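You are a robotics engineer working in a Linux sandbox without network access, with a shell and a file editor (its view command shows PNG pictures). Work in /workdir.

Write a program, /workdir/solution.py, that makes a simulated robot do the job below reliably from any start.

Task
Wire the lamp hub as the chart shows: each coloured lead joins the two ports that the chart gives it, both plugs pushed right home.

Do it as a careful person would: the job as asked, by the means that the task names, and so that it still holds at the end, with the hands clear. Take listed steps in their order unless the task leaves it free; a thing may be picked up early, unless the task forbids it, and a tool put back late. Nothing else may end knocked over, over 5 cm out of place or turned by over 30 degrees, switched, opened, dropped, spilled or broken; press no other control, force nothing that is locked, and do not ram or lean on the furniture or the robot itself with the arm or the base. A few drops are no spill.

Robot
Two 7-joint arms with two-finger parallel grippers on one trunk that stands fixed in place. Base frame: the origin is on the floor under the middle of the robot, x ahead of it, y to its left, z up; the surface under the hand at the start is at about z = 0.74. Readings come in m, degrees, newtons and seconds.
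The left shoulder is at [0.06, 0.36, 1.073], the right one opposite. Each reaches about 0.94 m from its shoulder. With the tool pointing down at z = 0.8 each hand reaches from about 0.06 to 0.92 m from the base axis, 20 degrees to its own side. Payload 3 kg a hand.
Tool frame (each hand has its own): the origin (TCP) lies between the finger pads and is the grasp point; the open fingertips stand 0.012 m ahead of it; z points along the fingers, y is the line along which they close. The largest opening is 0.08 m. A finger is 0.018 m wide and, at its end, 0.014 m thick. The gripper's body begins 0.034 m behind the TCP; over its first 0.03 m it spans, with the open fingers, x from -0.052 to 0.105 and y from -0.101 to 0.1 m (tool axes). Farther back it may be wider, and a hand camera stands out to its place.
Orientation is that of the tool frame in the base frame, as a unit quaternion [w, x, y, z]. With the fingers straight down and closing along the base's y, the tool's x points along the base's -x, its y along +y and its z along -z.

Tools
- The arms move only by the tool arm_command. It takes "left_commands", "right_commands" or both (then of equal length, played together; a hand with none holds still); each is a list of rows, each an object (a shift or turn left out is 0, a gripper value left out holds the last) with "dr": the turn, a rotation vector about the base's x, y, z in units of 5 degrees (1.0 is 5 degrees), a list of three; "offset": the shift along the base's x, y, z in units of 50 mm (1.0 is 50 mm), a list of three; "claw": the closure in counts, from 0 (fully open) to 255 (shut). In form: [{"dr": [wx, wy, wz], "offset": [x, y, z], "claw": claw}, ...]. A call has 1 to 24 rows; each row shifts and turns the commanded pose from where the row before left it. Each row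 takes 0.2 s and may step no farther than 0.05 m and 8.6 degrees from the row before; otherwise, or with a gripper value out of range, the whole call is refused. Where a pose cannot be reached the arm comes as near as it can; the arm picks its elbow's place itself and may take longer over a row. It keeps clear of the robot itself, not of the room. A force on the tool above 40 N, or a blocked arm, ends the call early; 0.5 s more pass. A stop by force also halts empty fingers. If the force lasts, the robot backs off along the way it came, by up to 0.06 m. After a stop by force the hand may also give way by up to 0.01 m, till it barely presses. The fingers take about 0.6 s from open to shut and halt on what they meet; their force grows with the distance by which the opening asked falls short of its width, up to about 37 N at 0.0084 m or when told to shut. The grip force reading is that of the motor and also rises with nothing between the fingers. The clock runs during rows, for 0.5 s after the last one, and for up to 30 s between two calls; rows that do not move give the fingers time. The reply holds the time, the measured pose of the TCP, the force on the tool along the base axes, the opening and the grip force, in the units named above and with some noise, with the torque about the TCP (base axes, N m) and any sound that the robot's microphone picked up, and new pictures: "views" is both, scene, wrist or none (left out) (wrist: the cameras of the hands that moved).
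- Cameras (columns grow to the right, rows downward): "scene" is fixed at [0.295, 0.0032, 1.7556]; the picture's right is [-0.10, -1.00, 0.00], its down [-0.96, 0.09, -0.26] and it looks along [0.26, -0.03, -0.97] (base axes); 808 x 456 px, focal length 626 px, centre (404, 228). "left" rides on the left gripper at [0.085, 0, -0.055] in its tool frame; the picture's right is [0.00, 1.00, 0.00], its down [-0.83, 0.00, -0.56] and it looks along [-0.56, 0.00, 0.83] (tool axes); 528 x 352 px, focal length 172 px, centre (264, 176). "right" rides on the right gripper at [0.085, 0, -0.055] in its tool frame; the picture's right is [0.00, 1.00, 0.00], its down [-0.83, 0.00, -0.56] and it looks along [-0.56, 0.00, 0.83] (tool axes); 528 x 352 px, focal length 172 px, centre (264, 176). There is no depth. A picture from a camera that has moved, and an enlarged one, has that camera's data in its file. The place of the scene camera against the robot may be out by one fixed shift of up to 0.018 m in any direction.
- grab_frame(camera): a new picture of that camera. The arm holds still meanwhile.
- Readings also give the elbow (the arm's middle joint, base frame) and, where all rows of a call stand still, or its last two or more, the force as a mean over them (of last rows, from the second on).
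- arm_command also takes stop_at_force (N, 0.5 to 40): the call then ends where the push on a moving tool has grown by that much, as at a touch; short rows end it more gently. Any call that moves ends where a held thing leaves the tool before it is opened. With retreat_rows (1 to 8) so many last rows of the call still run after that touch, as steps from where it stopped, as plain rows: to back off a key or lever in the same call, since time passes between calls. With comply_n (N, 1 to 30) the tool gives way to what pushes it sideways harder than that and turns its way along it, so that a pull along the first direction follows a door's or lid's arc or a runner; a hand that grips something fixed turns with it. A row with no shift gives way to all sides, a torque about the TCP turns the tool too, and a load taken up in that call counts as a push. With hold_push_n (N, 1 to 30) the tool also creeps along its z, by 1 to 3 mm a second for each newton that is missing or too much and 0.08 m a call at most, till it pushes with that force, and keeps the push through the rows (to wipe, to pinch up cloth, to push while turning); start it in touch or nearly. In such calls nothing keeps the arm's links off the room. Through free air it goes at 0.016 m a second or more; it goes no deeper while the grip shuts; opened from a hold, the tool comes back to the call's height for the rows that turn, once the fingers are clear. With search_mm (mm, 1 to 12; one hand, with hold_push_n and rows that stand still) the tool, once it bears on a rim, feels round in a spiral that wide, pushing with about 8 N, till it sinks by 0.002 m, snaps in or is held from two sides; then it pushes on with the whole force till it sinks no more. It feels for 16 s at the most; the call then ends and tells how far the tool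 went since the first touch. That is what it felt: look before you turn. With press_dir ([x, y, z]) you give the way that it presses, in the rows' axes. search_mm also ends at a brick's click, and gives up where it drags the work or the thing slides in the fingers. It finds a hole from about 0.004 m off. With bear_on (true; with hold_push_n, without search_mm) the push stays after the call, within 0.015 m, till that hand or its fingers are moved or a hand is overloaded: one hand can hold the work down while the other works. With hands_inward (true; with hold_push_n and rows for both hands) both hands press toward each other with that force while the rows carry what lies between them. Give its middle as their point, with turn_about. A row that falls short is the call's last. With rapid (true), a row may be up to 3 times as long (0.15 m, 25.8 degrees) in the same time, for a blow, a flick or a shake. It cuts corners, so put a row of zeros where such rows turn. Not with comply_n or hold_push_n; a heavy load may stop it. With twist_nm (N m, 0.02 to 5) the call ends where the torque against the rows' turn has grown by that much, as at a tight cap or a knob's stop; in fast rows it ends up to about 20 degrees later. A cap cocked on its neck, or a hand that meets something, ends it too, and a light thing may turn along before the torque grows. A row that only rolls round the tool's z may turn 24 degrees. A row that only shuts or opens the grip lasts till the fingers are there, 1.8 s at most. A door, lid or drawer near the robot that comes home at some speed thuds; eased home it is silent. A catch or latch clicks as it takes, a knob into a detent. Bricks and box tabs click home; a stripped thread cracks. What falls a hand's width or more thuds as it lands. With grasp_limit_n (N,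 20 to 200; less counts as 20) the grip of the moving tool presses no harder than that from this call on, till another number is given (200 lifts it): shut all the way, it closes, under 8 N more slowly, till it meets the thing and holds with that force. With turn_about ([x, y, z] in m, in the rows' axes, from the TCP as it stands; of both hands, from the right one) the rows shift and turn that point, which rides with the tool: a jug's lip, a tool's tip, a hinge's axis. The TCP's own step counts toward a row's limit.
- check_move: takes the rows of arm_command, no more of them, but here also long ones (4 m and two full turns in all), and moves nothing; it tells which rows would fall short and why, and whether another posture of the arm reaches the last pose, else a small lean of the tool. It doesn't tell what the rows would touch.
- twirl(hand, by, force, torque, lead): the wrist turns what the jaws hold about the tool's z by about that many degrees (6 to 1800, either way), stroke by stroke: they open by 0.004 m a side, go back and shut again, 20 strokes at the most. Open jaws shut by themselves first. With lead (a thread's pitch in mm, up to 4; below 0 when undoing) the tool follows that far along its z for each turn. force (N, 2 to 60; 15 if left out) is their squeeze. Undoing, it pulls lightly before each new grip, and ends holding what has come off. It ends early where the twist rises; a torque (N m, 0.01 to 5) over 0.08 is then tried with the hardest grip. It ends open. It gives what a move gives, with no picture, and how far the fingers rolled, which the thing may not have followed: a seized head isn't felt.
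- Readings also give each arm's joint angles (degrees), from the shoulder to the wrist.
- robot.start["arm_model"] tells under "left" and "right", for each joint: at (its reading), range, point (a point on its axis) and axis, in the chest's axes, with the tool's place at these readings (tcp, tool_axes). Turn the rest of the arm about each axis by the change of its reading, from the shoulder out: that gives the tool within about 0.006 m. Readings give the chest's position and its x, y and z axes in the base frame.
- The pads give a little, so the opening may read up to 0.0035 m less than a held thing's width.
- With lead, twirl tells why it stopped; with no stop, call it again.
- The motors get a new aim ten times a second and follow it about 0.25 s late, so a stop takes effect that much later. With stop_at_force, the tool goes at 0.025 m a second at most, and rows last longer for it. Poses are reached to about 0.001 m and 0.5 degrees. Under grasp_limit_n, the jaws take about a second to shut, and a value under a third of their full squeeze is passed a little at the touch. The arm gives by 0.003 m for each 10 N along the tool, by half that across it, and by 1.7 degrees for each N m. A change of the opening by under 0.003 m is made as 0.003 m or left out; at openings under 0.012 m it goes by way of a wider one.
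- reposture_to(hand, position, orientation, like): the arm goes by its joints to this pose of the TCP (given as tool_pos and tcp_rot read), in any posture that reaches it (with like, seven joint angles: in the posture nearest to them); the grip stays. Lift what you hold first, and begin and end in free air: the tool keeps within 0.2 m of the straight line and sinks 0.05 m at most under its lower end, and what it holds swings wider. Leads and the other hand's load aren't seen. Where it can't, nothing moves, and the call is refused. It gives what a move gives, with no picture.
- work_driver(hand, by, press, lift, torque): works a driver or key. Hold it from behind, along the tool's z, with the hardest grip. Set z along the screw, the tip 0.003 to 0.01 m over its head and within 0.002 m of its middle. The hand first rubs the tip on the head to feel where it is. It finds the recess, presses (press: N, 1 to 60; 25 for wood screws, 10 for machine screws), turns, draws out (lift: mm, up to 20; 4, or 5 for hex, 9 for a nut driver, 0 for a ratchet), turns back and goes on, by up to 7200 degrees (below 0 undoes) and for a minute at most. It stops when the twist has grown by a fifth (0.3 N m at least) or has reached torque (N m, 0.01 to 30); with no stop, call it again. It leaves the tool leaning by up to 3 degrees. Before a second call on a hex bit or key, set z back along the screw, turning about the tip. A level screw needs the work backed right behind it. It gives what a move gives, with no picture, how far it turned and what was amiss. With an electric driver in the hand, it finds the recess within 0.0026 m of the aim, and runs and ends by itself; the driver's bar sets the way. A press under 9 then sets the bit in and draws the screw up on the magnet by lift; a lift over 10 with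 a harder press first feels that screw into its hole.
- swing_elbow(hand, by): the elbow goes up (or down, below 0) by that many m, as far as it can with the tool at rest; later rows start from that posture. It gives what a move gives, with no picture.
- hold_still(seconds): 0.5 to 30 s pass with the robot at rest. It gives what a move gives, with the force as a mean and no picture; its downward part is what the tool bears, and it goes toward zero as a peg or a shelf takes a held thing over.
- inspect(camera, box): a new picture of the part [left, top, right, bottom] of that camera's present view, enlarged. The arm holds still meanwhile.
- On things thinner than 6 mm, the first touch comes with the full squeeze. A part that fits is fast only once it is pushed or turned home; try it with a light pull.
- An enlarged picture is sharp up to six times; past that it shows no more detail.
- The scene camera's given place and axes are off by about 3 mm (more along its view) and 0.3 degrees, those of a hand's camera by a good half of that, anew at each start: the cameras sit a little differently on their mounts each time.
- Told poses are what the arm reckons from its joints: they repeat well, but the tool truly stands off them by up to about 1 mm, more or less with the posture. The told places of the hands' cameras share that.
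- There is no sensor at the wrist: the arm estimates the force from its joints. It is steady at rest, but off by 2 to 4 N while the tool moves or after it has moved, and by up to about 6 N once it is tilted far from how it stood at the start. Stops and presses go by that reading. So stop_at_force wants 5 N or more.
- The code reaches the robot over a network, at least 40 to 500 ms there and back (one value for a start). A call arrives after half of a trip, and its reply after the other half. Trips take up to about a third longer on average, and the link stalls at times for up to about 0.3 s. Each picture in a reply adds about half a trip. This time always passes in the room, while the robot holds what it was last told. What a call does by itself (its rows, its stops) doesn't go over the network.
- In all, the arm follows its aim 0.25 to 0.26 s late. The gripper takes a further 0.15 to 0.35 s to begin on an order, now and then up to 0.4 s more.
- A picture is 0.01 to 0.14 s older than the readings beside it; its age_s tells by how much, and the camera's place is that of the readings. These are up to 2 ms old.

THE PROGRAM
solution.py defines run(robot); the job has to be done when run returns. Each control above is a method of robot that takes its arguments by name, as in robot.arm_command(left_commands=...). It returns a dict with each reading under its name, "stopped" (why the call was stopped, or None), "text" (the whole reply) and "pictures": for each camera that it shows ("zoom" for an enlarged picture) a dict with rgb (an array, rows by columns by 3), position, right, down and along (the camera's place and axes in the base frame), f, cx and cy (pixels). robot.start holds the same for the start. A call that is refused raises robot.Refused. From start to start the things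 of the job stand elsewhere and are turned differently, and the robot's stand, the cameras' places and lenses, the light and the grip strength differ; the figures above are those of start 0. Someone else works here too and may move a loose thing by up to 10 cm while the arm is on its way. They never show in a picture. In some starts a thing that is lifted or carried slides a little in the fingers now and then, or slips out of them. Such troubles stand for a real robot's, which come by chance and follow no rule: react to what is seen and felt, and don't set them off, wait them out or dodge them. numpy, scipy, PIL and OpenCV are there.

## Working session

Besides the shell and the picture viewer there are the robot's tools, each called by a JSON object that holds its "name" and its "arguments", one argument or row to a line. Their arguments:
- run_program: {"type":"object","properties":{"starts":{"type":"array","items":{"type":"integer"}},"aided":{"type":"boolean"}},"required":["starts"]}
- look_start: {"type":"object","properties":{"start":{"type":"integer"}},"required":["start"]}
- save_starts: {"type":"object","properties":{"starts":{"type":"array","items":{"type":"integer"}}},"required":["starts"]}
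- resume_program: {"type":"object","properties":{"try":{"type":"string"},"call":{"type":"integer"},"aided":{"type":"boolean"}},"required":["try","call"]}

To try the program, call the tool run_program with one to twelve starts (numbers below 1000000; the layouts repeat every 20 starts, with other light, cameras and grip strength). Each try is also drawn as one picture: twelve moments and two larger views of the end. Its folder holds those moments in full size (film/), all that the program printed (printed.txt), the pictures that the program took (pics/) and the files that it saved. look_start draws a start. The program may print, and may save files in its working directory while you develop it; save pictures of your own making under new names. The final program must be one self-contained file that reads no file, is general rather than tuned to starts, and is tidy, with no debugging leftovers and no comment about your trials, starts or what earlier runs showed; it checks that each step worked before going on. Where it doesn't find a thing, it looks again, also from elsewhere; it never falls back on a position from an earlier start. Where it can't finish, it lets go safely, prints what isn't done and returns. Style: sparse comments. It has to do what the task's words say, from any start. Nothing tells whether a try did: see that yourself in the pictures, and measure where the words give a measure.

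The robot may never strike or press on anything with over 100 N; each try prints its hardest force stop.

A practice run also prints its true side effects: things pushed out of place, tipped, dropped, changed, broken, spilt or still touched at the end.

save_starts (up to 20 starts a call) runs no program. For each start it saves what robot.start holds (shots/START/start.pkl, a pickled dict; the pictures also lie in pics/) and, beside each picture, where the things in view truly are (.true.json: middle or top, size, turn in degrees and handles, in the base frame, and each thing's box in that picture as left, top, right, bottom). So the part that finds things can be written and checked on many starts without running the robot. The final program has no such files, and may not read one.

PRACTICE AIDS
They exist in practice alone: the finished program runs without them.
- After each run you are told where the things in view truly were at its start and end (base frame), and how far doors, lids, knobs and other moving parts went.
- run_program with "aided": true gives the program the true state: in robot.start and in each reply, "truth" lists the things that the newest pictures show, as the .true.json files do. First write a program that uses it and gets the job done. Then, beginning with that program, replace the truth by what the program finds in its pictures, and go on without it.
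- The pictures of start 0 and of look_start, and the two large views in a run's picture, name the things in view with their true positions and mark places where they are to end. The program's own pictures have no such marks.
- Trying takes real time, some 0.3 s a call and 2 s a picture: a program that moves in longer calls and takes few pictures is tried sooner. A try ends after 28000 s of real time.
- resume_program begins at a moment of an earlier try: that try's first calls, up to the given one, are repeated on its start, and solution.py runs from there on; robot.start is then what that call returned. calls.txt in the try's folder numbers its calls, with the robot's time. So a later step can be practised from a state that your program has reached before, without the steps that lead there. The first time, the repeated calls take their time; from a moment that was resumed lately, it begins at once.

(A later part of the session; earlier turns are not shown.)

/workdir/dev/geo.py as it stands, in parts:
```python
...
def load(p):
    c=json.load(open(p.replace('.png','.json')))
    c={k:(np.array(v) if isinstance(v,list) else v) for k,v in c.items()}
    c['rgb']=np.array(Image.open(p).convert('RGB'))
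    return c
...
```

```bash
cd /workdir; ls; ls src dev runs
```

```text
dev
pics
runs
shots
solution.py
src
start0
v
dev:
base.py
col.py
e1.py
e2.py
e3.py
e4.py
e5.py
geo.py
mont.py
t1.py
t2.py

runs:
002_start13
003_start0
004_start0
005_start0
006_start1
006_start12
006_start15
006_start18
006_start8
006_start9
007_start1
007_start10
007_start31

src:
1_vision.py
```

```bash
cd /workdir; cat src/1_vision.py; cat dev/base.py
```

```text
"""Wire the lamp hub: read the chart, find ports and plugs with the hand cameras, push each plug home."""
import itertools

import cv2
import numpy as np
from scipy import ndimage
from scipy.optimize import least_squares
from scipy.spatial.transform import Rotation

# Hue in degrees and least saturation of each lead, after balancing on the grey mat.
HUES = {'red': (1, 0.38), 'orange': (19, 0.50), 'yellow': (47, 0.53),
        'green': (131, 0.28), 'blue': (225, 0.35), 'purple': (272, 0.30)}
COLOURS = list(HUES) + ['white']
BARE, HIDDEN = -1, -2

# The plug: pin, barrel and strain relief, then the cord.
PIN, BARREL, RELIEF = 0.014, 0.026, 0.011
RADIUS, CORD_RADIUS = 0.0055, 0.0022
UP = np.array([0.0, 0.0, 1.0])


def unit(v):
    return v / np.maximum(np.linalg.norm(v, axis=-1, keepdims=True), 1e-12)


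def wrap(degrees):
    return (degrees + 180.0) % 360.0 - 180.0


def heading(yaw, pitch=0.0):
    yaw, pitch = np.broadcast_arrays(np.radians(yaw), np.radians(pitch))
    return np.stack([np.cos(yaw) * np.cos(pitch), np.sin(yaw) * np.cos(pitch), np.sin(pitch)], -1)


def angles(direction):
    x, y, z = unit(direction)
    return np.degrees(np.arctan2(y, x)), np.degrees(np.arcsin(z))


def grid(*axes):
    return np.stack(np.meshgrid(*axes, indexing='ij'), -1).reshape(-1, len(axes))


def disc(radius):
    size = 2 * max(1, int(round(radius))) + 1
    return cv2.getStructuringElement(cv2.MORPH_ELLIPSE, (size, size))


class View:
    """A picture with its camera, and the lead colour of each pixel."""

    def __init__(self, picture, shift=0.0):
        self.rgb = picture['rgb'].astype(np.float32)
        self.eye = np.array(picture['position'], float) + shift
        self.axes = np.array([picture['right'], picture['down'], picture['along']], float)
        self.focal = float(picture['f'])
        self.centre = np.array([picture['cx'], picture['cy']], float) - 0.5
        self.hidden = np.zeros(self.rgb.shape[:2], np.uint8)
        self.balanced = self.labels = None

    def depth(self, points):
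        return np.maximum((points - self.eye) @ self.axes[2], 1e-3)

    def project(self, points):
        return self.centre + self.focal * ((points - self.eye) @ self.axes[:2].T) / self.depth(points)[..., None]

    def rays(self, pixels):
        return unit((np.asarray(pixels) - self.centre) / self.focal @ self.axes[:2] + self.axes[2])

    def on_level(self, pixels, height):
        rays = self.rays(pixels)
        return self.eye + rays * ((height - self.eye[2]) / np.minimum(rays[..., 2:], -1e-3))

    def pixels(self, step=1):
        rows, columns = self.hidden.shape
        return np.stack(np.meshgrid(np.arange(0, columns, step), np.arange(0, rows, step)), -1)

    def hide(self, corners):
        """Mark what a convex body covers."""
        corners = corners[self.depth(corners) > 0.005]
        if len(corners) > 2:
            outline = cv2.convexHull(np.clip(self.project(corners), -3e4, 3e4).round().astype(np.int32))
            cv2.fillConvexPoly(self.hidden, outline, 1)

    def classify(self, grey, distance):
        """Label the pixels; distance is about how far the leads are from the camera."""
        self.balanced = cv2.GaussianBlur(self.rgb, (0, 0), 0.7) / (255.0 * np.float32(grey))
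        hue, saturation, value = cv2.split(cv2.cvtColor(self.balanced, cv2.COLOR_RGB2HSV))
        gaps = np.stack([np.abs(wrap(hue - h)) for h, _ in HUES.values()])
        nearest = gaps.argmin(0)
        floor = np.array([s for _, s in HUES.values()])[nearest]
        vivid = (saturation > floor) & (gaps.min(0) < 22) & (saturation * value > 0.05)
        labels = np.where(vivid, nearest, BARE).astype(np.int8)

        # White is told from the mat by being brighter than its surroundings in every channel.
        per_mm = self.focal / distance / 1000
        level = self.balanced.min(2)
        plain = (labels == BARE) & (self.hidden == 0)
        if plain.any():
            near = ndimage.distance_transform_edt(~plain, return_distances=False, return_indices=True)
            scale = min(1.0, 0.5 / per_mm)
            small = cv2.resize(level[tuple(near)], None, fx=scale, fy=scale, interpolation=cv2.INTER_AREA)
            ground = cv2.medianBlur(np.clip(small * 230, 0, 255).astype(np.uint8), 2 * int(25 * per_mm * scale) + 1)
            ground = cv2.resize(ground.astype(np.float32) / 230, level.shape[::-1])
            white = plain & (level > 1.22 * ground + 0.01) & (saturation < 0.3)
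            white = cv2.morphologyEx(white.astype(np.uint8), cv2.MORPH_OPEN, np.ones((2, 2), np.uint8), anchor=(0, 0))
            labels[white > 0] = COLOURS.index('white')
        if per_mm > 2:
            for k in np.unique(labels[labels >= 0]):
                filled = cv2.morphologyEx((labels == k).astype(np.uint8), cv2.MORPH_CLOSE, disc(0.7 * per_mm))
                labels[(filled > 0) & (labels == BARE)] = k
        labels[self.hidden > 0] = HIDDEN
        self.labels = labels
        return self

    def lookup(self, image, pixels, outside):
        at = np.round(pixels).astype(int)
        rows, columns = image.shape
        inside = (at[..., 0] >= 0) & (at[..., 0] < columns) & (at[..., 1] >= 0) & (at[..., 1] < rows)
        return np.where(inside, image[np.clip(at[..., 1], 0, rows - 1), np.clip(at[..., 0], 0, columns - 1)], outside)

    def label_at(self, points):
        return self.lookup(self.labels, self.project(points), HIDDEN)

    def strength(self, colour):
        """An image that steps down where a thing of this colour ends."""
        if colour == 'white':
            return self.balanced.mean(2)
        pure = cv2.cvtColor(np.float32([[[HUES[colour][0], 1, 1]]]), cv2.COLOR_HSV2RGB)[0, 0]
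        return self.balanced @ unit(pure - pure.mean())


def mat_grey(view, level):
    """The colour cast of the mat, taken from the plain pixels beside the leads."""
    view.classify(np.ones(3), view.eye[2] - level)
    leads = np.isin(view.labels, [COLOURS.index(c) for c in ('red', 'green', 'orange', 'blue')]).astype(np.uint8)
    leads = cv2.morphologyEx(leads, cv2.MORPH_OPEN, np.ones((2, 2), np.uint8))
    beside = (cv2.dilate(leads, disc(14)) > cv2.dilate(leads, disc(4))) & (view.labels == BARE)
    beside &= view.rgb.mean(2) > 60
    if beside.sum() < 200:
        return None
    grey = np.median(view.rgb[beside] / view.rgb[beside].mean(1, keepdims=True), 0)
    return grey / grey[1]


# A plug's pose is x, y, z of its barrel's middle, then the yaw and pitch of its pin.

def silhouette(poses, eye):
    """Points on the plug's outline as seen from eye, and the outward direction at each."""
    middle, axis = poses[..., None, :3], heading(poses[..., 3], poses[..., 4])[..., None, :]
    sight = unit(middle - eye)
    side = unit(np.cross(axis, sight))
    ahead = np.cross(sight, side)
    slant = np.sum(axis * sight, -1, keepdims=True)
    lift = np.cross(side, axis)
    lift = lift * np.where(np.sum(lift * ahead, -1, keepdims=True) < 0, -1.0, 1.0)

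    half, rim = BARREL / 2, RADIUS - 0.0002
    model = [(s, RADIUS, phi) for s in np.linspace(0.002 - half, half - 0.002, 6) for phi in (0, 180)]
    model += [(half - 0.0002, rim, phi) for phi in (25, 42, 58, 74, 106, 122, 138, 155)]
    model += [(0.0002 - half, rim, phi) for phi in (-18, -30, -150, -162)]
    model += [(-half - s, 0.0042 - 0.0012 * s / RELIEF, phi) for s in (0.0055, 0.0075, 0.0095) for phi in (0, 180)]
    s, r, phi = np.array(model).T[:, :, None]
    cos, sin = np.cos(np.radians(phi)), np.sin(np.radians(phi))
    points = middle + s * axis + r * (cos * side + sin * lift)
    return points, unit(cos * side * np.maximum(np.abs(slant), 0.15) + sin * ahead)


def agreement(views, colour, poses, margin):
    """From 0 to 1: how well a plug at each pose explains the pictures."""
    own = COLOURS.index(colour)
    total, count = 0.0, 0.0
    for view in views:
        points, out = silhouette(poses, view.eye)
        inner, outer = view.label_at(points - margin * out), view.label_at(points + margin * out)
        seen = (inner != HIDDEN) & (outer != HIDDEN)
        total = total + (seen * ((inner == own) + 0.4 * ((inner >= 0) & (inner != own)) - (outer == own))).sum(-1)
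        count = count + np.maximum(seen.sum(-1), 0.5 * seen.shape[-1])
    return total / count


def spot_plugs(view, colour, level):
    """Rough poses of this colour's plugs, taken to lie at that level, as (score, pose), best first."""
    mask = (view.labels == COLOURS.index(colour)).astype(np.uint8)
    per_mm = view.focal / max(view.eye[2] - level, 0.05) / 1000
    thick = cv2.distanceTransform(cv2.morphologyEx(mask, cv2.MORPH_CLOSE, disc(0.8 * per_mm)), cv2.DIST_L2, 5)
    pixels = np.argwhere(thick > 1.2)[:, ::-1]
    if not len(pixels):
        return []
    points = view.on_level(pixels, level)
    scale = view.depth(points) / view.focal
    radius = thick[pixels[:, 1], pixels[:, 0]] * scale
    widest = cv2.dilate(thick, disc(6 * per_mm))[pixels[:, 1], pixels[:, 0]] * scale
    points = points[(radius > 0.003) & (widest < 0.0135) & (scale < 0.003)]
    points = np.unique(np.round(points[:, :2] / 0.002), axis=0)[:1500] * 0.002
    if not len(points):
        return []
    poses = np.array([[x, y, level, yaw, 0.0] for x, y in points for yaw in range(-180, 180, 12)])
    scores = agreement([view], colour, poses, 0.0025)
    found = []
    while scores.max() > 0.45 and len(found) < 4:
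        best = poses[scores.argmax()]
        near = best + grid(*[np.linspace(-0.002, 0.002, 5)] * 2, [0.0], np.linspace(-8, 8, 5), [0.0])
        fine = agreement([view], colour, near, 0.0025) + agreement([view], colour, near, 0.0015)
        found.append((fine.max() / 2, near[fine > fine.max() - 0.03].mean(0)))
        offset = poses[:, :3] - best[:3]
        axis = heading(best[3])
        scores[(np.abs(offset @ axis) < 0.02) & (np.abs(offset @ np.cross(UP, axis)) < 0.008)] = 0
    return sorted(found, key=lambda item: -item[0])


def fit_plug(views, colour, pose, spread, expected=None):
    """Draw a rough pose onto the edges in the pictures; spread weighs how near it stays to expected.

    Returns the pose and the share of the outline that found its edge."""
    expected = pose if expected is None else expected
    own, spread = COLOURS.index(colour), np.asarray(spread, float)
    images = [view.strength(colour) for view in views]
    share = 0.0
    for reach in (0.003, 0.002, 0.0012, 0.0008):
        marks, usable = [], 0
        for view, image in zip(views, images):
            points, out = silhouette(pose, view.eye)
            scale = view.depth(pose[:3]) / view.focal
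            at = view.project(points)
            normal = unit(view.project(points + 1e-4 * out) - at)
            steps = np.arange(-reach / scale - 1.5, reach / scale + 1.6, 0.5)
            line = at[:, None] + steps[:, None] * normal[:, None]
            profile = ndimage.map_coordinates(image, [line[..., 1], line[..., 0]], order=1, mode='nearest')
            fall = -ndimage.gaussian_filter1d(profile, 1.5, axis=1, order=1, mode='nearest')
            best = fall.argmax(1)
            labels = view.lookup(view.labels, line, HIDDEN)
            clear = (labels != HIDDEN).all(1)
            usable += clear.sum()
            peak = fall.max(1)
            good = clear & (labels == own).any(1) & (best > 0) & (best < len(steps) - 1)
            if good.sum() > 3:
                good &= peak > 0.25 * np.median(peak[good])
                marks.append((view, good, normal[good], line[np.arange(len(best)), best][good], scale))

        def misfit(step):
            trial = pose + step * [0.001, 0.001, 0.001, 2.0, 2.0]
            parts = [np.sum((view.project(silhouette(trial, view.eye)[0][good]) - edge) * normal, 1) * scale / 0.0002
                     for view, good, normal, edge, scale in marks]
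            return np.concatenate(parts + [(trial - expected) / spread])

        if not marks:
            return pose, 0.0
        result = least_squares(misfit, np.zeros(5), loss='cauchy', f_scale=max(1.0, reach / 0.0008), max_nfev=25)
        pose = pose + result.x * [0.001, 0.001, 0.001, 2.0, 2.0]
        share = (np.abs(result.fun[:-5]) < 2.5).sum() / max(usable, 12)
    return pose, share


def triangulate_plug(views, colour, near, level):
    """The full pose of the plug that the last view shows nearest to that point."""
    found = [pose for score, pose in spot_plugs(views[-1], colour, level) if score > 0.45]
    if not found:
        return None
    best = min(found, key=lambda pose: np.linalg.norm(pose[:2] - near[:2]))
    sight = best[:3] - views[-1].eye
    poses = np.array([np.r_[best[:3] + sight * rise / sight[2] + slide * heading(best[3]), best[3] + turn, pitch]
                      for rise in np.arange(-0.004, 0.04, 0.002) for slide in (-0.003, 0.0, 0.003)
                      for turn in (0.0, 180.0) for pitch in range(-40, 41, 10)])
    scores = agreement(views, colour, poses, 0.002) + agreement(views, colour, poses, 0.001)
    pose, share = fit_plug(views, colour, poses[scores.argmax()], [0.01, 0.01, 0.01, 30, 30])
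    pose[3] = wrap(pose[3])
    return pose if share > 0.45 and agreement(views, colour, pose, 0.0012) > 0.5 else None


def carve(views, centre, floor, span=0.09):
    """The points near centre that all views agree to be part of a lead, and the colour of each."""
    side = np.arange(-span, span, 0.0015)
    points = grid(side, side, np.arange(0.002, 0.062, 0.002)) + [centre[0], centre[1], floor]
    for view in views:
        points = points[view.label_at(points) != BARE]
    labels = np.array([view.label_at(points) for view in views])
    votes = np.array([(labels == k).sum(0) for k in range(len(COLOURS))])
    keep = votes.max(0) >= 2
    return points[keep], votes.argmax(0)[keep], votes.max(0)[keep]


def dark_spots(view):
    """Middles and widths, in pixels, of the small lone dark spots in a picture."""
    grey = cv2.GaussianBlur(view.rgb.mean(2), (0, 0), 0.8)
    dark = 1 - (grey + 1) / (cv2.morphologyEx(grey, cv2.MORPH_CLOSE, disc(view.focal / 40)) + 1)
    count, parts, stats, _ = cv2.connectedComponentsWithStats((dark > 0.2).astype(np.uint8))
    spots = []
    for k in range(1, count):
        left, top, width, height, area = stats[k]
        if not (5 < area and max(width, height) < view.focal / 18 and area > 0.5 * width * height):
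            continue
        box = np.s_[max(top - 3, 0):top + height + 3, max(left - 3, 0):left + width + 3]
        peak = dark[box].max()
        if peak < 0.3 or view.hidden[box].any() or dark[box].shape != (height + 6, width + 6):
            continue
        weight = np.maximum(dark[box] - 0.4 * peak, 0) * (parts[box] == k)
        if weight.any():
            row, column = ndimage.center_of_mass(weight)
            spots.append((left - 3 + column, top - 3 + row, (weight > 0).any(0).sum()))
    return np.array(spots).reshape(-1, 3)


def nearest_point(eyes, rays):
    across = np.eye(3) - rays[:, :, None] * rays[:, None, :]
    return np.linalg.solve(across.sum(0), np.einsum('nij,nj->i', across, eyes))


def find_holes(views, floor):
    """The port holes that several views agree on: dark spots of a pin's size in one level row."""
    spots = [dark_spots(view) for view in views]
    points = []
    for (a, view_a), (b, view_b) in itertools.combinations(enumerate(views), 2):
        for spot_a, spot_b in itertools.product(spots[a], spots[b]):
            rays = np.array([view_a.rays(spot_a[:2]), view_b.rays(spot_b[:2])])
            if rays[0] @ rays[1] > 0.985:
                continue
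            point = nearest_point(np.array([view_a.eye, view_b.eye]), rays)
            if not floor + 0.018 < point[2] < floor + 0.08:
                continue
            seen = []
            for view, found in zip(views, spots):
                if len(found):
                    scale = view.depth(point) / view.focal
                    miss = np.linalg.norm(found[:, :2] - view.project(point), axis=1) * scale
                    k = miss.argmin()
                    if miss[k] < 0.0011 and 0.0025 < found[k, 2] * scale < 0.0075:
                        seen.append((view.eye, view.rays(found[k, :2])))
            if len(seen) >= 2:
                points.append(np.r_[nearest_point(*map(np.array, zip(*seen))), len(seen)])
    kept = []
    for point in sorted(points, key=lambda p: -p[3]):
        if all(np.linalg.norm(point[:3] - other[:3]) > 0.004 for other in kept):
            kept.append(point)
    kept, row = np.array(kept).reshape(-1, 4), np.zeros((0, 4))
    for p, q in itertools.combinations(kept, 2):
        if np.linalg.norm(p[:2] - q[:2]) > 0.06 and abs(p[2] - q[2]) < 0.002:
            on_line = kept[np.linalg.norm(np.cross(kept[:, :3] - p[:3], unit(q[:3] - p[:3])), axis=1) < 0.002]
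            if (on_line[:, 3] - 1).sum() > (row[:, 3] - 1).sum():
                row = on_line
    return row[np.argsort(-row[:, 1]), :3]
import numpy as np, cv2, pickle, time
from scipy.spatial.transform import Rotation as Rot

DOWN = Rot.from_quat([0, 1, 0, 0])

def rot_of(q):
    return Rot.from_quat([q[1], q[2], q[3], q[0]])

def tool_rot(yaw=0.0, pitch=0.0, roll=0.0):
    return Rot.from_euler('z', yaw, degrees=True) * Rot.from_euler('x', roll, degrees=True) * Rot.from_euler('y', -pitch, degrees=True) * DOWN

def project(c, P):
    d = np.asarray(P) - c['position']; z = d @ c['along']
    return np.stack([c['cx'] + c['f'] * (d @ c['right']) / z, c['cy'] + c['f'] * (d @ c['down']) / z], -1)

class Rig:
    def __init__(s, robot):
        s.r = robot; s.last = robot.start; s.n = 0; s.log = []
        s.cp = {h: s.pos(h) for h in ('left', 'right')}
        s.cr = {h: s.rot(h) for h in ('left', 'right')}
    def pos(s, h): return np.array(s.last[h + '_tool_pos'], float)
    def rot(s, h): return rot_of(s.last[h + '_tcp_rot'])
    def rows(s, p0, r0, p1, r1, step=0.045, turn=8.0):
        d = np.array(p1) - p0
        w = (r1 * r0.inv()).as_rotvec(degrees=True)
        n = max(1, int(np.ceil(max(np.linalg.norm(d) / step, np.linalg.norm(w) / turn))))
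        return [{'offset': (d / n / 0.05).tolist(), 'dr': (w / n / 5).tolist()} for _ in range(n)]
    def send(s, h, rows, **kw):
        for i in range(0, len(rows), 24):
            s.last = s.r.arm_command(**{h + '_commands': rows[i:i + 24]}, **kw)
            for line in s.last['text'].split('\n'):
                if not line.startswith(('left_','right_','time','chest','left joints','right joints')): print('   >',line[:200])
            if s.last['stopped']:
                s.cp[h], s.cr[h] = s.pos(h), s.rot(h)
                return False
        return True
    def path(s, h, way, claw=None, step=0.045, **kw):
        p0, r0 = s.cp[h], s.cr[h]; rows = []
        for p, r in way:
            r = r0 if r is None else r
            rows += s.rows(p0, r0, p, r, step); p0, r0 = np.array(p, float), r
        if claw is not None: rows[0]['claw'] = claw
        if s.send(h, rows, **kw): s.cp[h], s.cr[h] = p0, r0
        print(h, np.round(p0, 4), 'err', np.round((s.pos(h) - p0) * 1000, 1), '%.2f' % np.degrees((s.rot(h) * r0.inv()).magnitude()), s.last[h + '_contact_force'], s.last[h + '_width'], 't', s.last['time'])
    def move(s, h, p, r=None, **kw): s.path(h, [(p, r)], **kw)
    def keep(s, rep, p, tag):
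        s.n += 1
        pickle.dump({'pic': p, 'truth': rep.get('truth'), 'tag': tag, 'read': {k: v for k, v in s.last.items() if k not in ('pictures', 'truth')}}, open('p%03d_%s.pkl' % (s.n, tag), 'wb'))
        s.truth = rep.get('truth')
        return p
    def grab(s, cam, tag='g'):
        rep = s.r.grab_frame(camera=cam)
        return s.keep(rep, rep['pictures'][cam], tag)
    def zoom(s, cam, box, tag='z'):
        rep = s.r.inspect(camera=cam, box=[int(v) for v in box])
        return s.keep(rep, rep['pictures']['zoom'], tag)
```

View /workdir/start0/pics/000_scene.png

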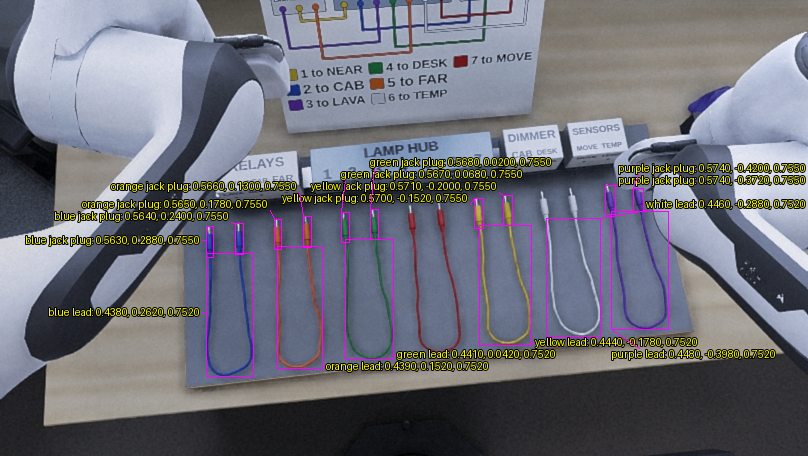

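```bash
cd /workdir; cat dev/t1.py dev/t2.py dev/e5.py dev/mont.py; ls runs/007_start1 runs/006_start8
```

```text
import pickle,glob,sys,time
exec(open('/workdir/src/1_vision.py').read())
np.set_printoptions(precision=4,suppress=True,linewidth=150)
from PIL import Image
PAL=np.array([[255,0,0],[255,140,0],[255,255,0],[0,200,0],[0,80,255],[170,0,255],[255,255,255],[60,0,60],[0,0,0]],np.uint8)
def ld(f):
    d=pickle.load(open(f,'rb')); return View(d['pic']),d
if __name__=='__main__':
  ims=[]
  for s in (10,31,1):
    R=f'/workdir/runs/007_start{s}/'
    G={}
    for h,f in zip('lr',sorted(glob.glob(R+'*over.pkl'))):
        v,d=ld(f); G[h]=mat_grey(v,0.75); t=time.time(); v.classify(G[h],0.33)
        print(s,h,G[h],[(c,[(round(sc,2),p[[0,1,3]].round(3).tolist()) for sc,p in spot_plugs(v,c,0.7555)]) for c in ('white','purple','yellow','green')],time.time()-t)
        if s==10: ims.append(PAL[v.labels])
    fs=sorted(glob.glob(R+'*ports.pkl'))
    for k in range(0,len(fs),5):
        t=time.time(); print(find_holes([ld(f)[0] for f in fs[k:k+5]],0.75).T,time.time()-t)
    fs=sorted(glob.glob(R+'*close.pkl'))
    for k,c in zip(range(0,len(fs),3),('white','purple')):
        vs=[ld(f)[0].classify(G['r'],0.16) for f in fs[k:k+3]]
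        t=time.time(); p=triangulate_plug(vs,c,vs[-1].eye,0.7555); print(c,p,time.time()-t, fit_plug(vs,c,p,[.01,.01,.01,30,30])[1],agreement(vs,c,p,0.0012))
        if s==10:
          for v in vs[1:]:
            im=(0.6*v.rgb+0.4*PAL[v.labels]).astype(np.uint8) if c=='white' else v.rgb.astype(np.uint8).copy()
            for q in v.project(silhouette(p,v.eye)[0]): cv2.circle(im,tuple(np.round(q).astype(int)),1,(255,0,0),-1)
            ims.append(im)
        t=time.time(); pts,lab,vo=carve(vs,p,0.75); print(len(pts),time.time()-t)
  Image.fromarray(np.vstack([np.hstack(ims[:3]),np.hstack(ims[3:6])])).save('/workdir/v/a.png')
exec(open('/workdir/dev/t1.py').read().split("if __name__")[0])
for s in (10,31):
    R=f'/workdir/runs/007_start{s}/'
    G=mat_grey(ld(sorted(glob.glob(R+'*over.pkl'))[1])[0],0.75)
    fs=sorted(glob.glob(R+'*close.pkl'))
    vs=[ld(f)[0].classify(G,0.16) for f in fs[3:6]]
    p=triangulate_plug(vs,'purple',vs[-1].eye,0.7555)
    v=vs[-1]; a=heading(p[3]); n=np.cross(UP,a); img=v.strength('purple')
    ss=np.arange(-0.034,0.03,0.0005); t=np.arange(-0.01,0.01,0.0001)
    P=p[:3]+ss[:,None,None]*a+t[None,:,None]*n; q=v.project(P)
    I=ndimage.map_coordinates(img,[q[...,1],q[...,0]],order=1)
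    g=ndimage.gaussian_filter1d(I,2,axis=1,order=1)
    w=(t[g.argmin(1)]-t[g.argmax(1)])*1000
    print(p, v.eye); print([(round(x*1000,1),round(float(y),1)) for x,y,m in zip(ss,w,I.max(1)) if m>0.1 and (x<-0.011 or x>0.011 or abs(x)<1e-4)].__repr__().replace('np.float64',''))
# white stats
for f in sorted(glob.glob('/workdir/runs/007_start*/p002_over.pkl')):
    v=ld(f)[0]; G=mat_grey(v,0.75); R=f.rsplit('/',1)[0]
    for ff,dist in [(f,0.33)]+[(x,0.16) for x in sorted(glob.glob(R+'/*close.pkl'))[:3]]:
        v=ld(ff)[0].classify(G,dist)
        n,cc,st,_=cv2.connectedComponentsWithStats((v.labels==6).astype(np.uint8))
        warm=v.balanced[...,0]/v.balanced[...,2]
        print(ff[-22:],'board warm',np.percentile(warm[v.labels==-1],[10,50]).round(2),[(int(st[k,4]),int(st[k,1]),int(st[k,3]),round(float(np.median(warm[cc==k])),2)) for k in range(1,n) if st[k,4]>40 and st[k,1]<280])
import builtins
LOG=open('log.txt','w')
def print(*a): builtins.print(*a,file=LOG,flush=True)
def run(robot):
    g = Rig(robot)
    tr=[t for t in robot.start['truth'] if 'plug' in t['name']]
    b=np.array(max(tr,key=lambda t:t['centre'][1])['centre']); p=np.array(min(tr,key=lambda t:t['centre'][1])['centre'])
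    xf=(b[0]+p[0])/2+0.0595; yc=(b[1]+p[1])/2
    print('xf',xf,yc)
    g.move('right',[xf-0.18,yc-0.2,1.0],tool_rot(),claw=180)
    g.move('left',[xf-0.18,yc+0.2,1.0],tool_rot(),claw=180)
    g.zoom('left',[88,0,440,235],'over'); g.zoom('right',[88,0,440,235],'over')
    g.move('right',[0.42,-0.52,1.0])
    for k,u in enumerate((0.3,0.22,0.14,0.06,-0.02)):
        d,z=((0.0,0.88),(0.06,0.90))[k%2]
        g.move('left',[xf-d,yc+u,z])
        g.zoom('left',[114,60,414,260],'ports')
    g.move('left',[xf-0.05,yc+0.02,1.0],tool_rot(0,42))
    g.zoom('left',[114,40,414,240],'chart')
    if abs(yc-0.016)<0.002:
        for yaw,pitch in ((0,0),(15,0),(30,0),(45,0),(90,0),(30,15),(45,15),(0,15),(180,0)):
            if yaw==180: g.move('left',g.cp['left'],tool_rot(-90,0)); g.move('left',g.cp['left'],tool_rot(-179,0))
            else: g.move('left',[xf-0.15,yc+0.055,0.86],tool_rot(yaw,pitch),claw=240)
            g.move('left',[xf-0.15,yc+0.055,0.766+0.003*(pitch>0)])
            g.move('left',[xf-0.02,yc+0.055,0.766+0.003*(pitch>0)],stop_at_force=7)
            print('LIMIT',yaw,pitch,xf-g.pos('left')[0],g.pos('left')[2])
            g.move('left',g.cp['left']-[0.005,0,0]); g.move('left',g.cp['left']+[0,0,0.1])
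    else:
        g.move('left',[0.42,0.52,1.0],tool_rot())
        for k,u in enumerate((-0.3,-0.22,-0.14,-0.06,0.02)):
            d,z=((0.0,0.88),(0.06,0.90))[k%2]
            g.move('right',[xf-d,yc+u,z])
            g.zoom('right',[114,60,414,260],'ports')
        for u in (-0.196,-0.306):
            for dx,dy in ((0.015,0.045),(0.015,-0.045),(0.085,0)):
                g.move('right',[xf-0.06+dx,yc+u+dy,0.845])
                q=project(g.grab('right','tmp'),[xf-0.065,yc+u,0.755]) 
                g.zoom('right',[q[0]-105,max(0,q[1]-70),q[0]+105,max(0,q[1]-70)+140],'close')
import sys
from PIL import Image
out=sys.argv[1]; cols=int(sys.argv[2]); fs=sys.argv[3:]
ims=[Image.open(f).convert('RGB') for f in fs]
w=max(i.width for i in ims); h=max(i.height for i in ims)
rows=(len(ims)+cols-1)//cols
M=Image.new('RGB',(w*cols,h*rows))
for k,i in enumerate(ims): M.paste(i,((k%cols)*w,(k//cols)*h))
M.save(out)
runs/006_start8:
calls.txt
film
film.png
p001_wide.pkl
p002_wide.pkl
p003_wide2.pkl
p004_chart.pkl
p005_chart2.pkl
p006_ports.pkl
p007_ports.pkl
p008_ports.pkl
p009_ports.pkl
p010_ports.pkl
p011_ports.pkl
p012_ports.pkl
p013_ports.pkl
p014_look.pkl
p015_close.pkl
pics
printed.txt
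solution.py

runs/007_start1:
calls.txt
film
film.png
log.txt
p001_over.pkl
p002_over.pkl
p003_ports.pkl
p004_ports.pkl
p005_ports.pkl
p006_ports.pkl
p007_ports.pkl
p008_chart.pkl
pics
printed.txt
solution.py
```

```bash
cd /workdir; cat > dev/show.py <<'E'
import sys,pickle
from PIL import Image
out=sys.argv[1]; cols=int(sys.argv[2]); fs=sys.argv[3:]
ims=[Image.fromarray(pickle.load(open(f,'rb'))['pic']['rgb']) for f in fs]
w=max(i.width for i in ims); h=max(i.height for i in ims)
rows=(len(ims)+cols-1)//cols
M=Image.new('RGB',(w*cols,h*rows))
for k,i in enumerate(ims): M.paste(i,((k%cols)*w,(k//cols)*h))
M.save(out)
E
python dev/show.py v/a.png 3 runs/007_start1/p008_chart.pkl runs/007_start10/p008_chart.pkl runs/007_start31/p008_chart.pkl runs/006_start8/p00[12]_wide.pkl runs/006_start8/p003* runs/007_start1/p00[12]* runs/007_start1/p004*
```

```text
(no output)
```

View /workdir/v/a.png

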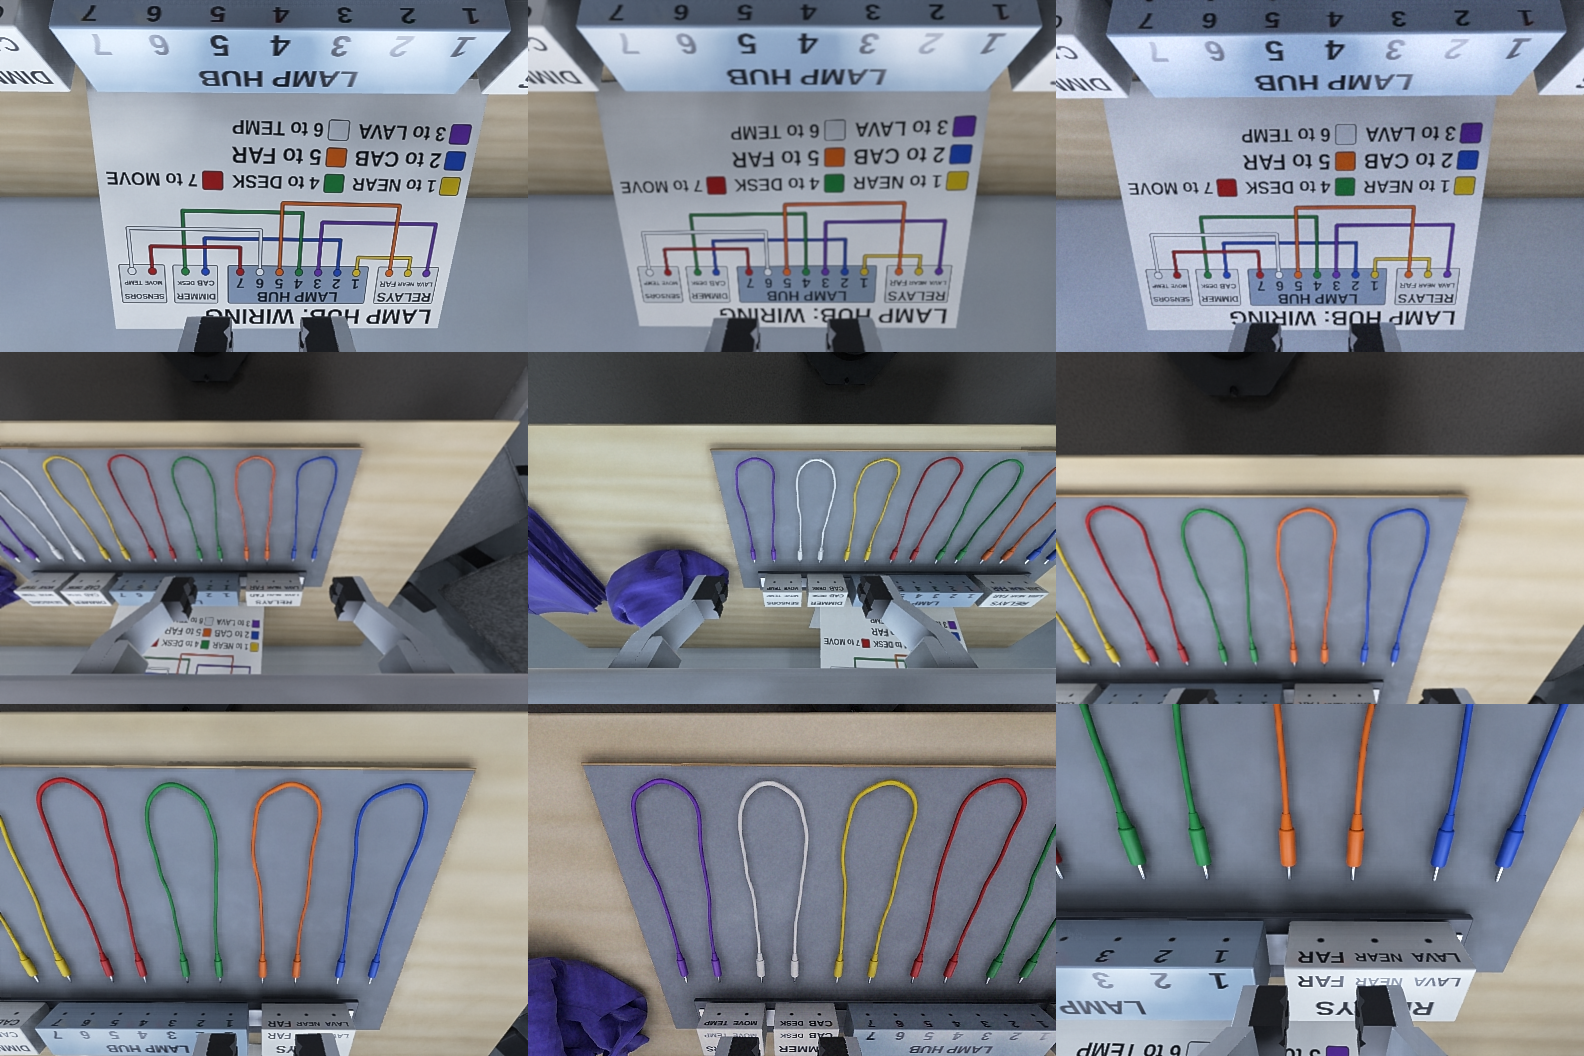

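```bash
cd /workdir; ls runs/004_start0/pics runs/005_start0; cat runs/004_start0/calls.txt | cut -c1-150 | head -50
```

```text
runs/004_start0/pics:
000_left.json
000_left.png
000_right.json
000_right.png
000_scene.json
000_scene.png
004_zoom.json
004_zoom.png
009_zoom.json
009_zoom.png
011_zoom.json
011_zoom.png
014_zoom.json
014_zoom.png
015_scene.json
015_scene.png
018_zoom.json
018_zoom.png
021_zoom.json
021_zoom.png
025_zoom.json
025_zoom.png
028_zoom.json
028_zoom.png
029_scene.json
029_scene.png

runs/005_start0:
calls.txt
film
film.png
p001_look_yellow.pkl
p002_close_yellow.pkl
p003_pre_yellow.pkl
p004_after_yellow.pkl
p005_look_yellow.pkl
p006_close_yellow.pkl
p007_pre_yellow.pkl
p008_after_yellow.pkl
p009_look_white.pkl
pics
printed.txt
solution.py
1 1.2 s arm_command
2 3.4 s arm_command
3 4.2 s arm_command
4 4.4 s inspect
5 6.6 s arm_command
6 7.9 s arm_command
7 8.7 s arm_command
8 8.8 s inspect
9 10.5 s arm_command
10 10.7 s inspect
11 11.7 s arm_command
12 11.8 s inspect
13 12.0 s grab_frame
14 12.9 s arm_command
15 13.7 s arm_command
16 13.9 s inspect
17 15.1 s arm_command
18 16.4 s arm_command
19 16.5 s inspect
20 18.0 s arm_command
21 19.3 s arm_command
22 19.4 s inspect
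23 21.1 s arm_command
24 22.3 s arm_command
25 22.5 s inspect
26 22.7 s grab_frame
```

```bash
cd /workdir; python dev/mont.py v/a.png 3 runs/004_start0/pics/0{09,11,14,18,21,25}_zoom.png; python dev/show.py v/b.png 3 runs/005_start0/p00[345679]*.pkl; python dev/mont.py v/c.png 1 v/a.png v/b.png
```

```text
(no output)
```

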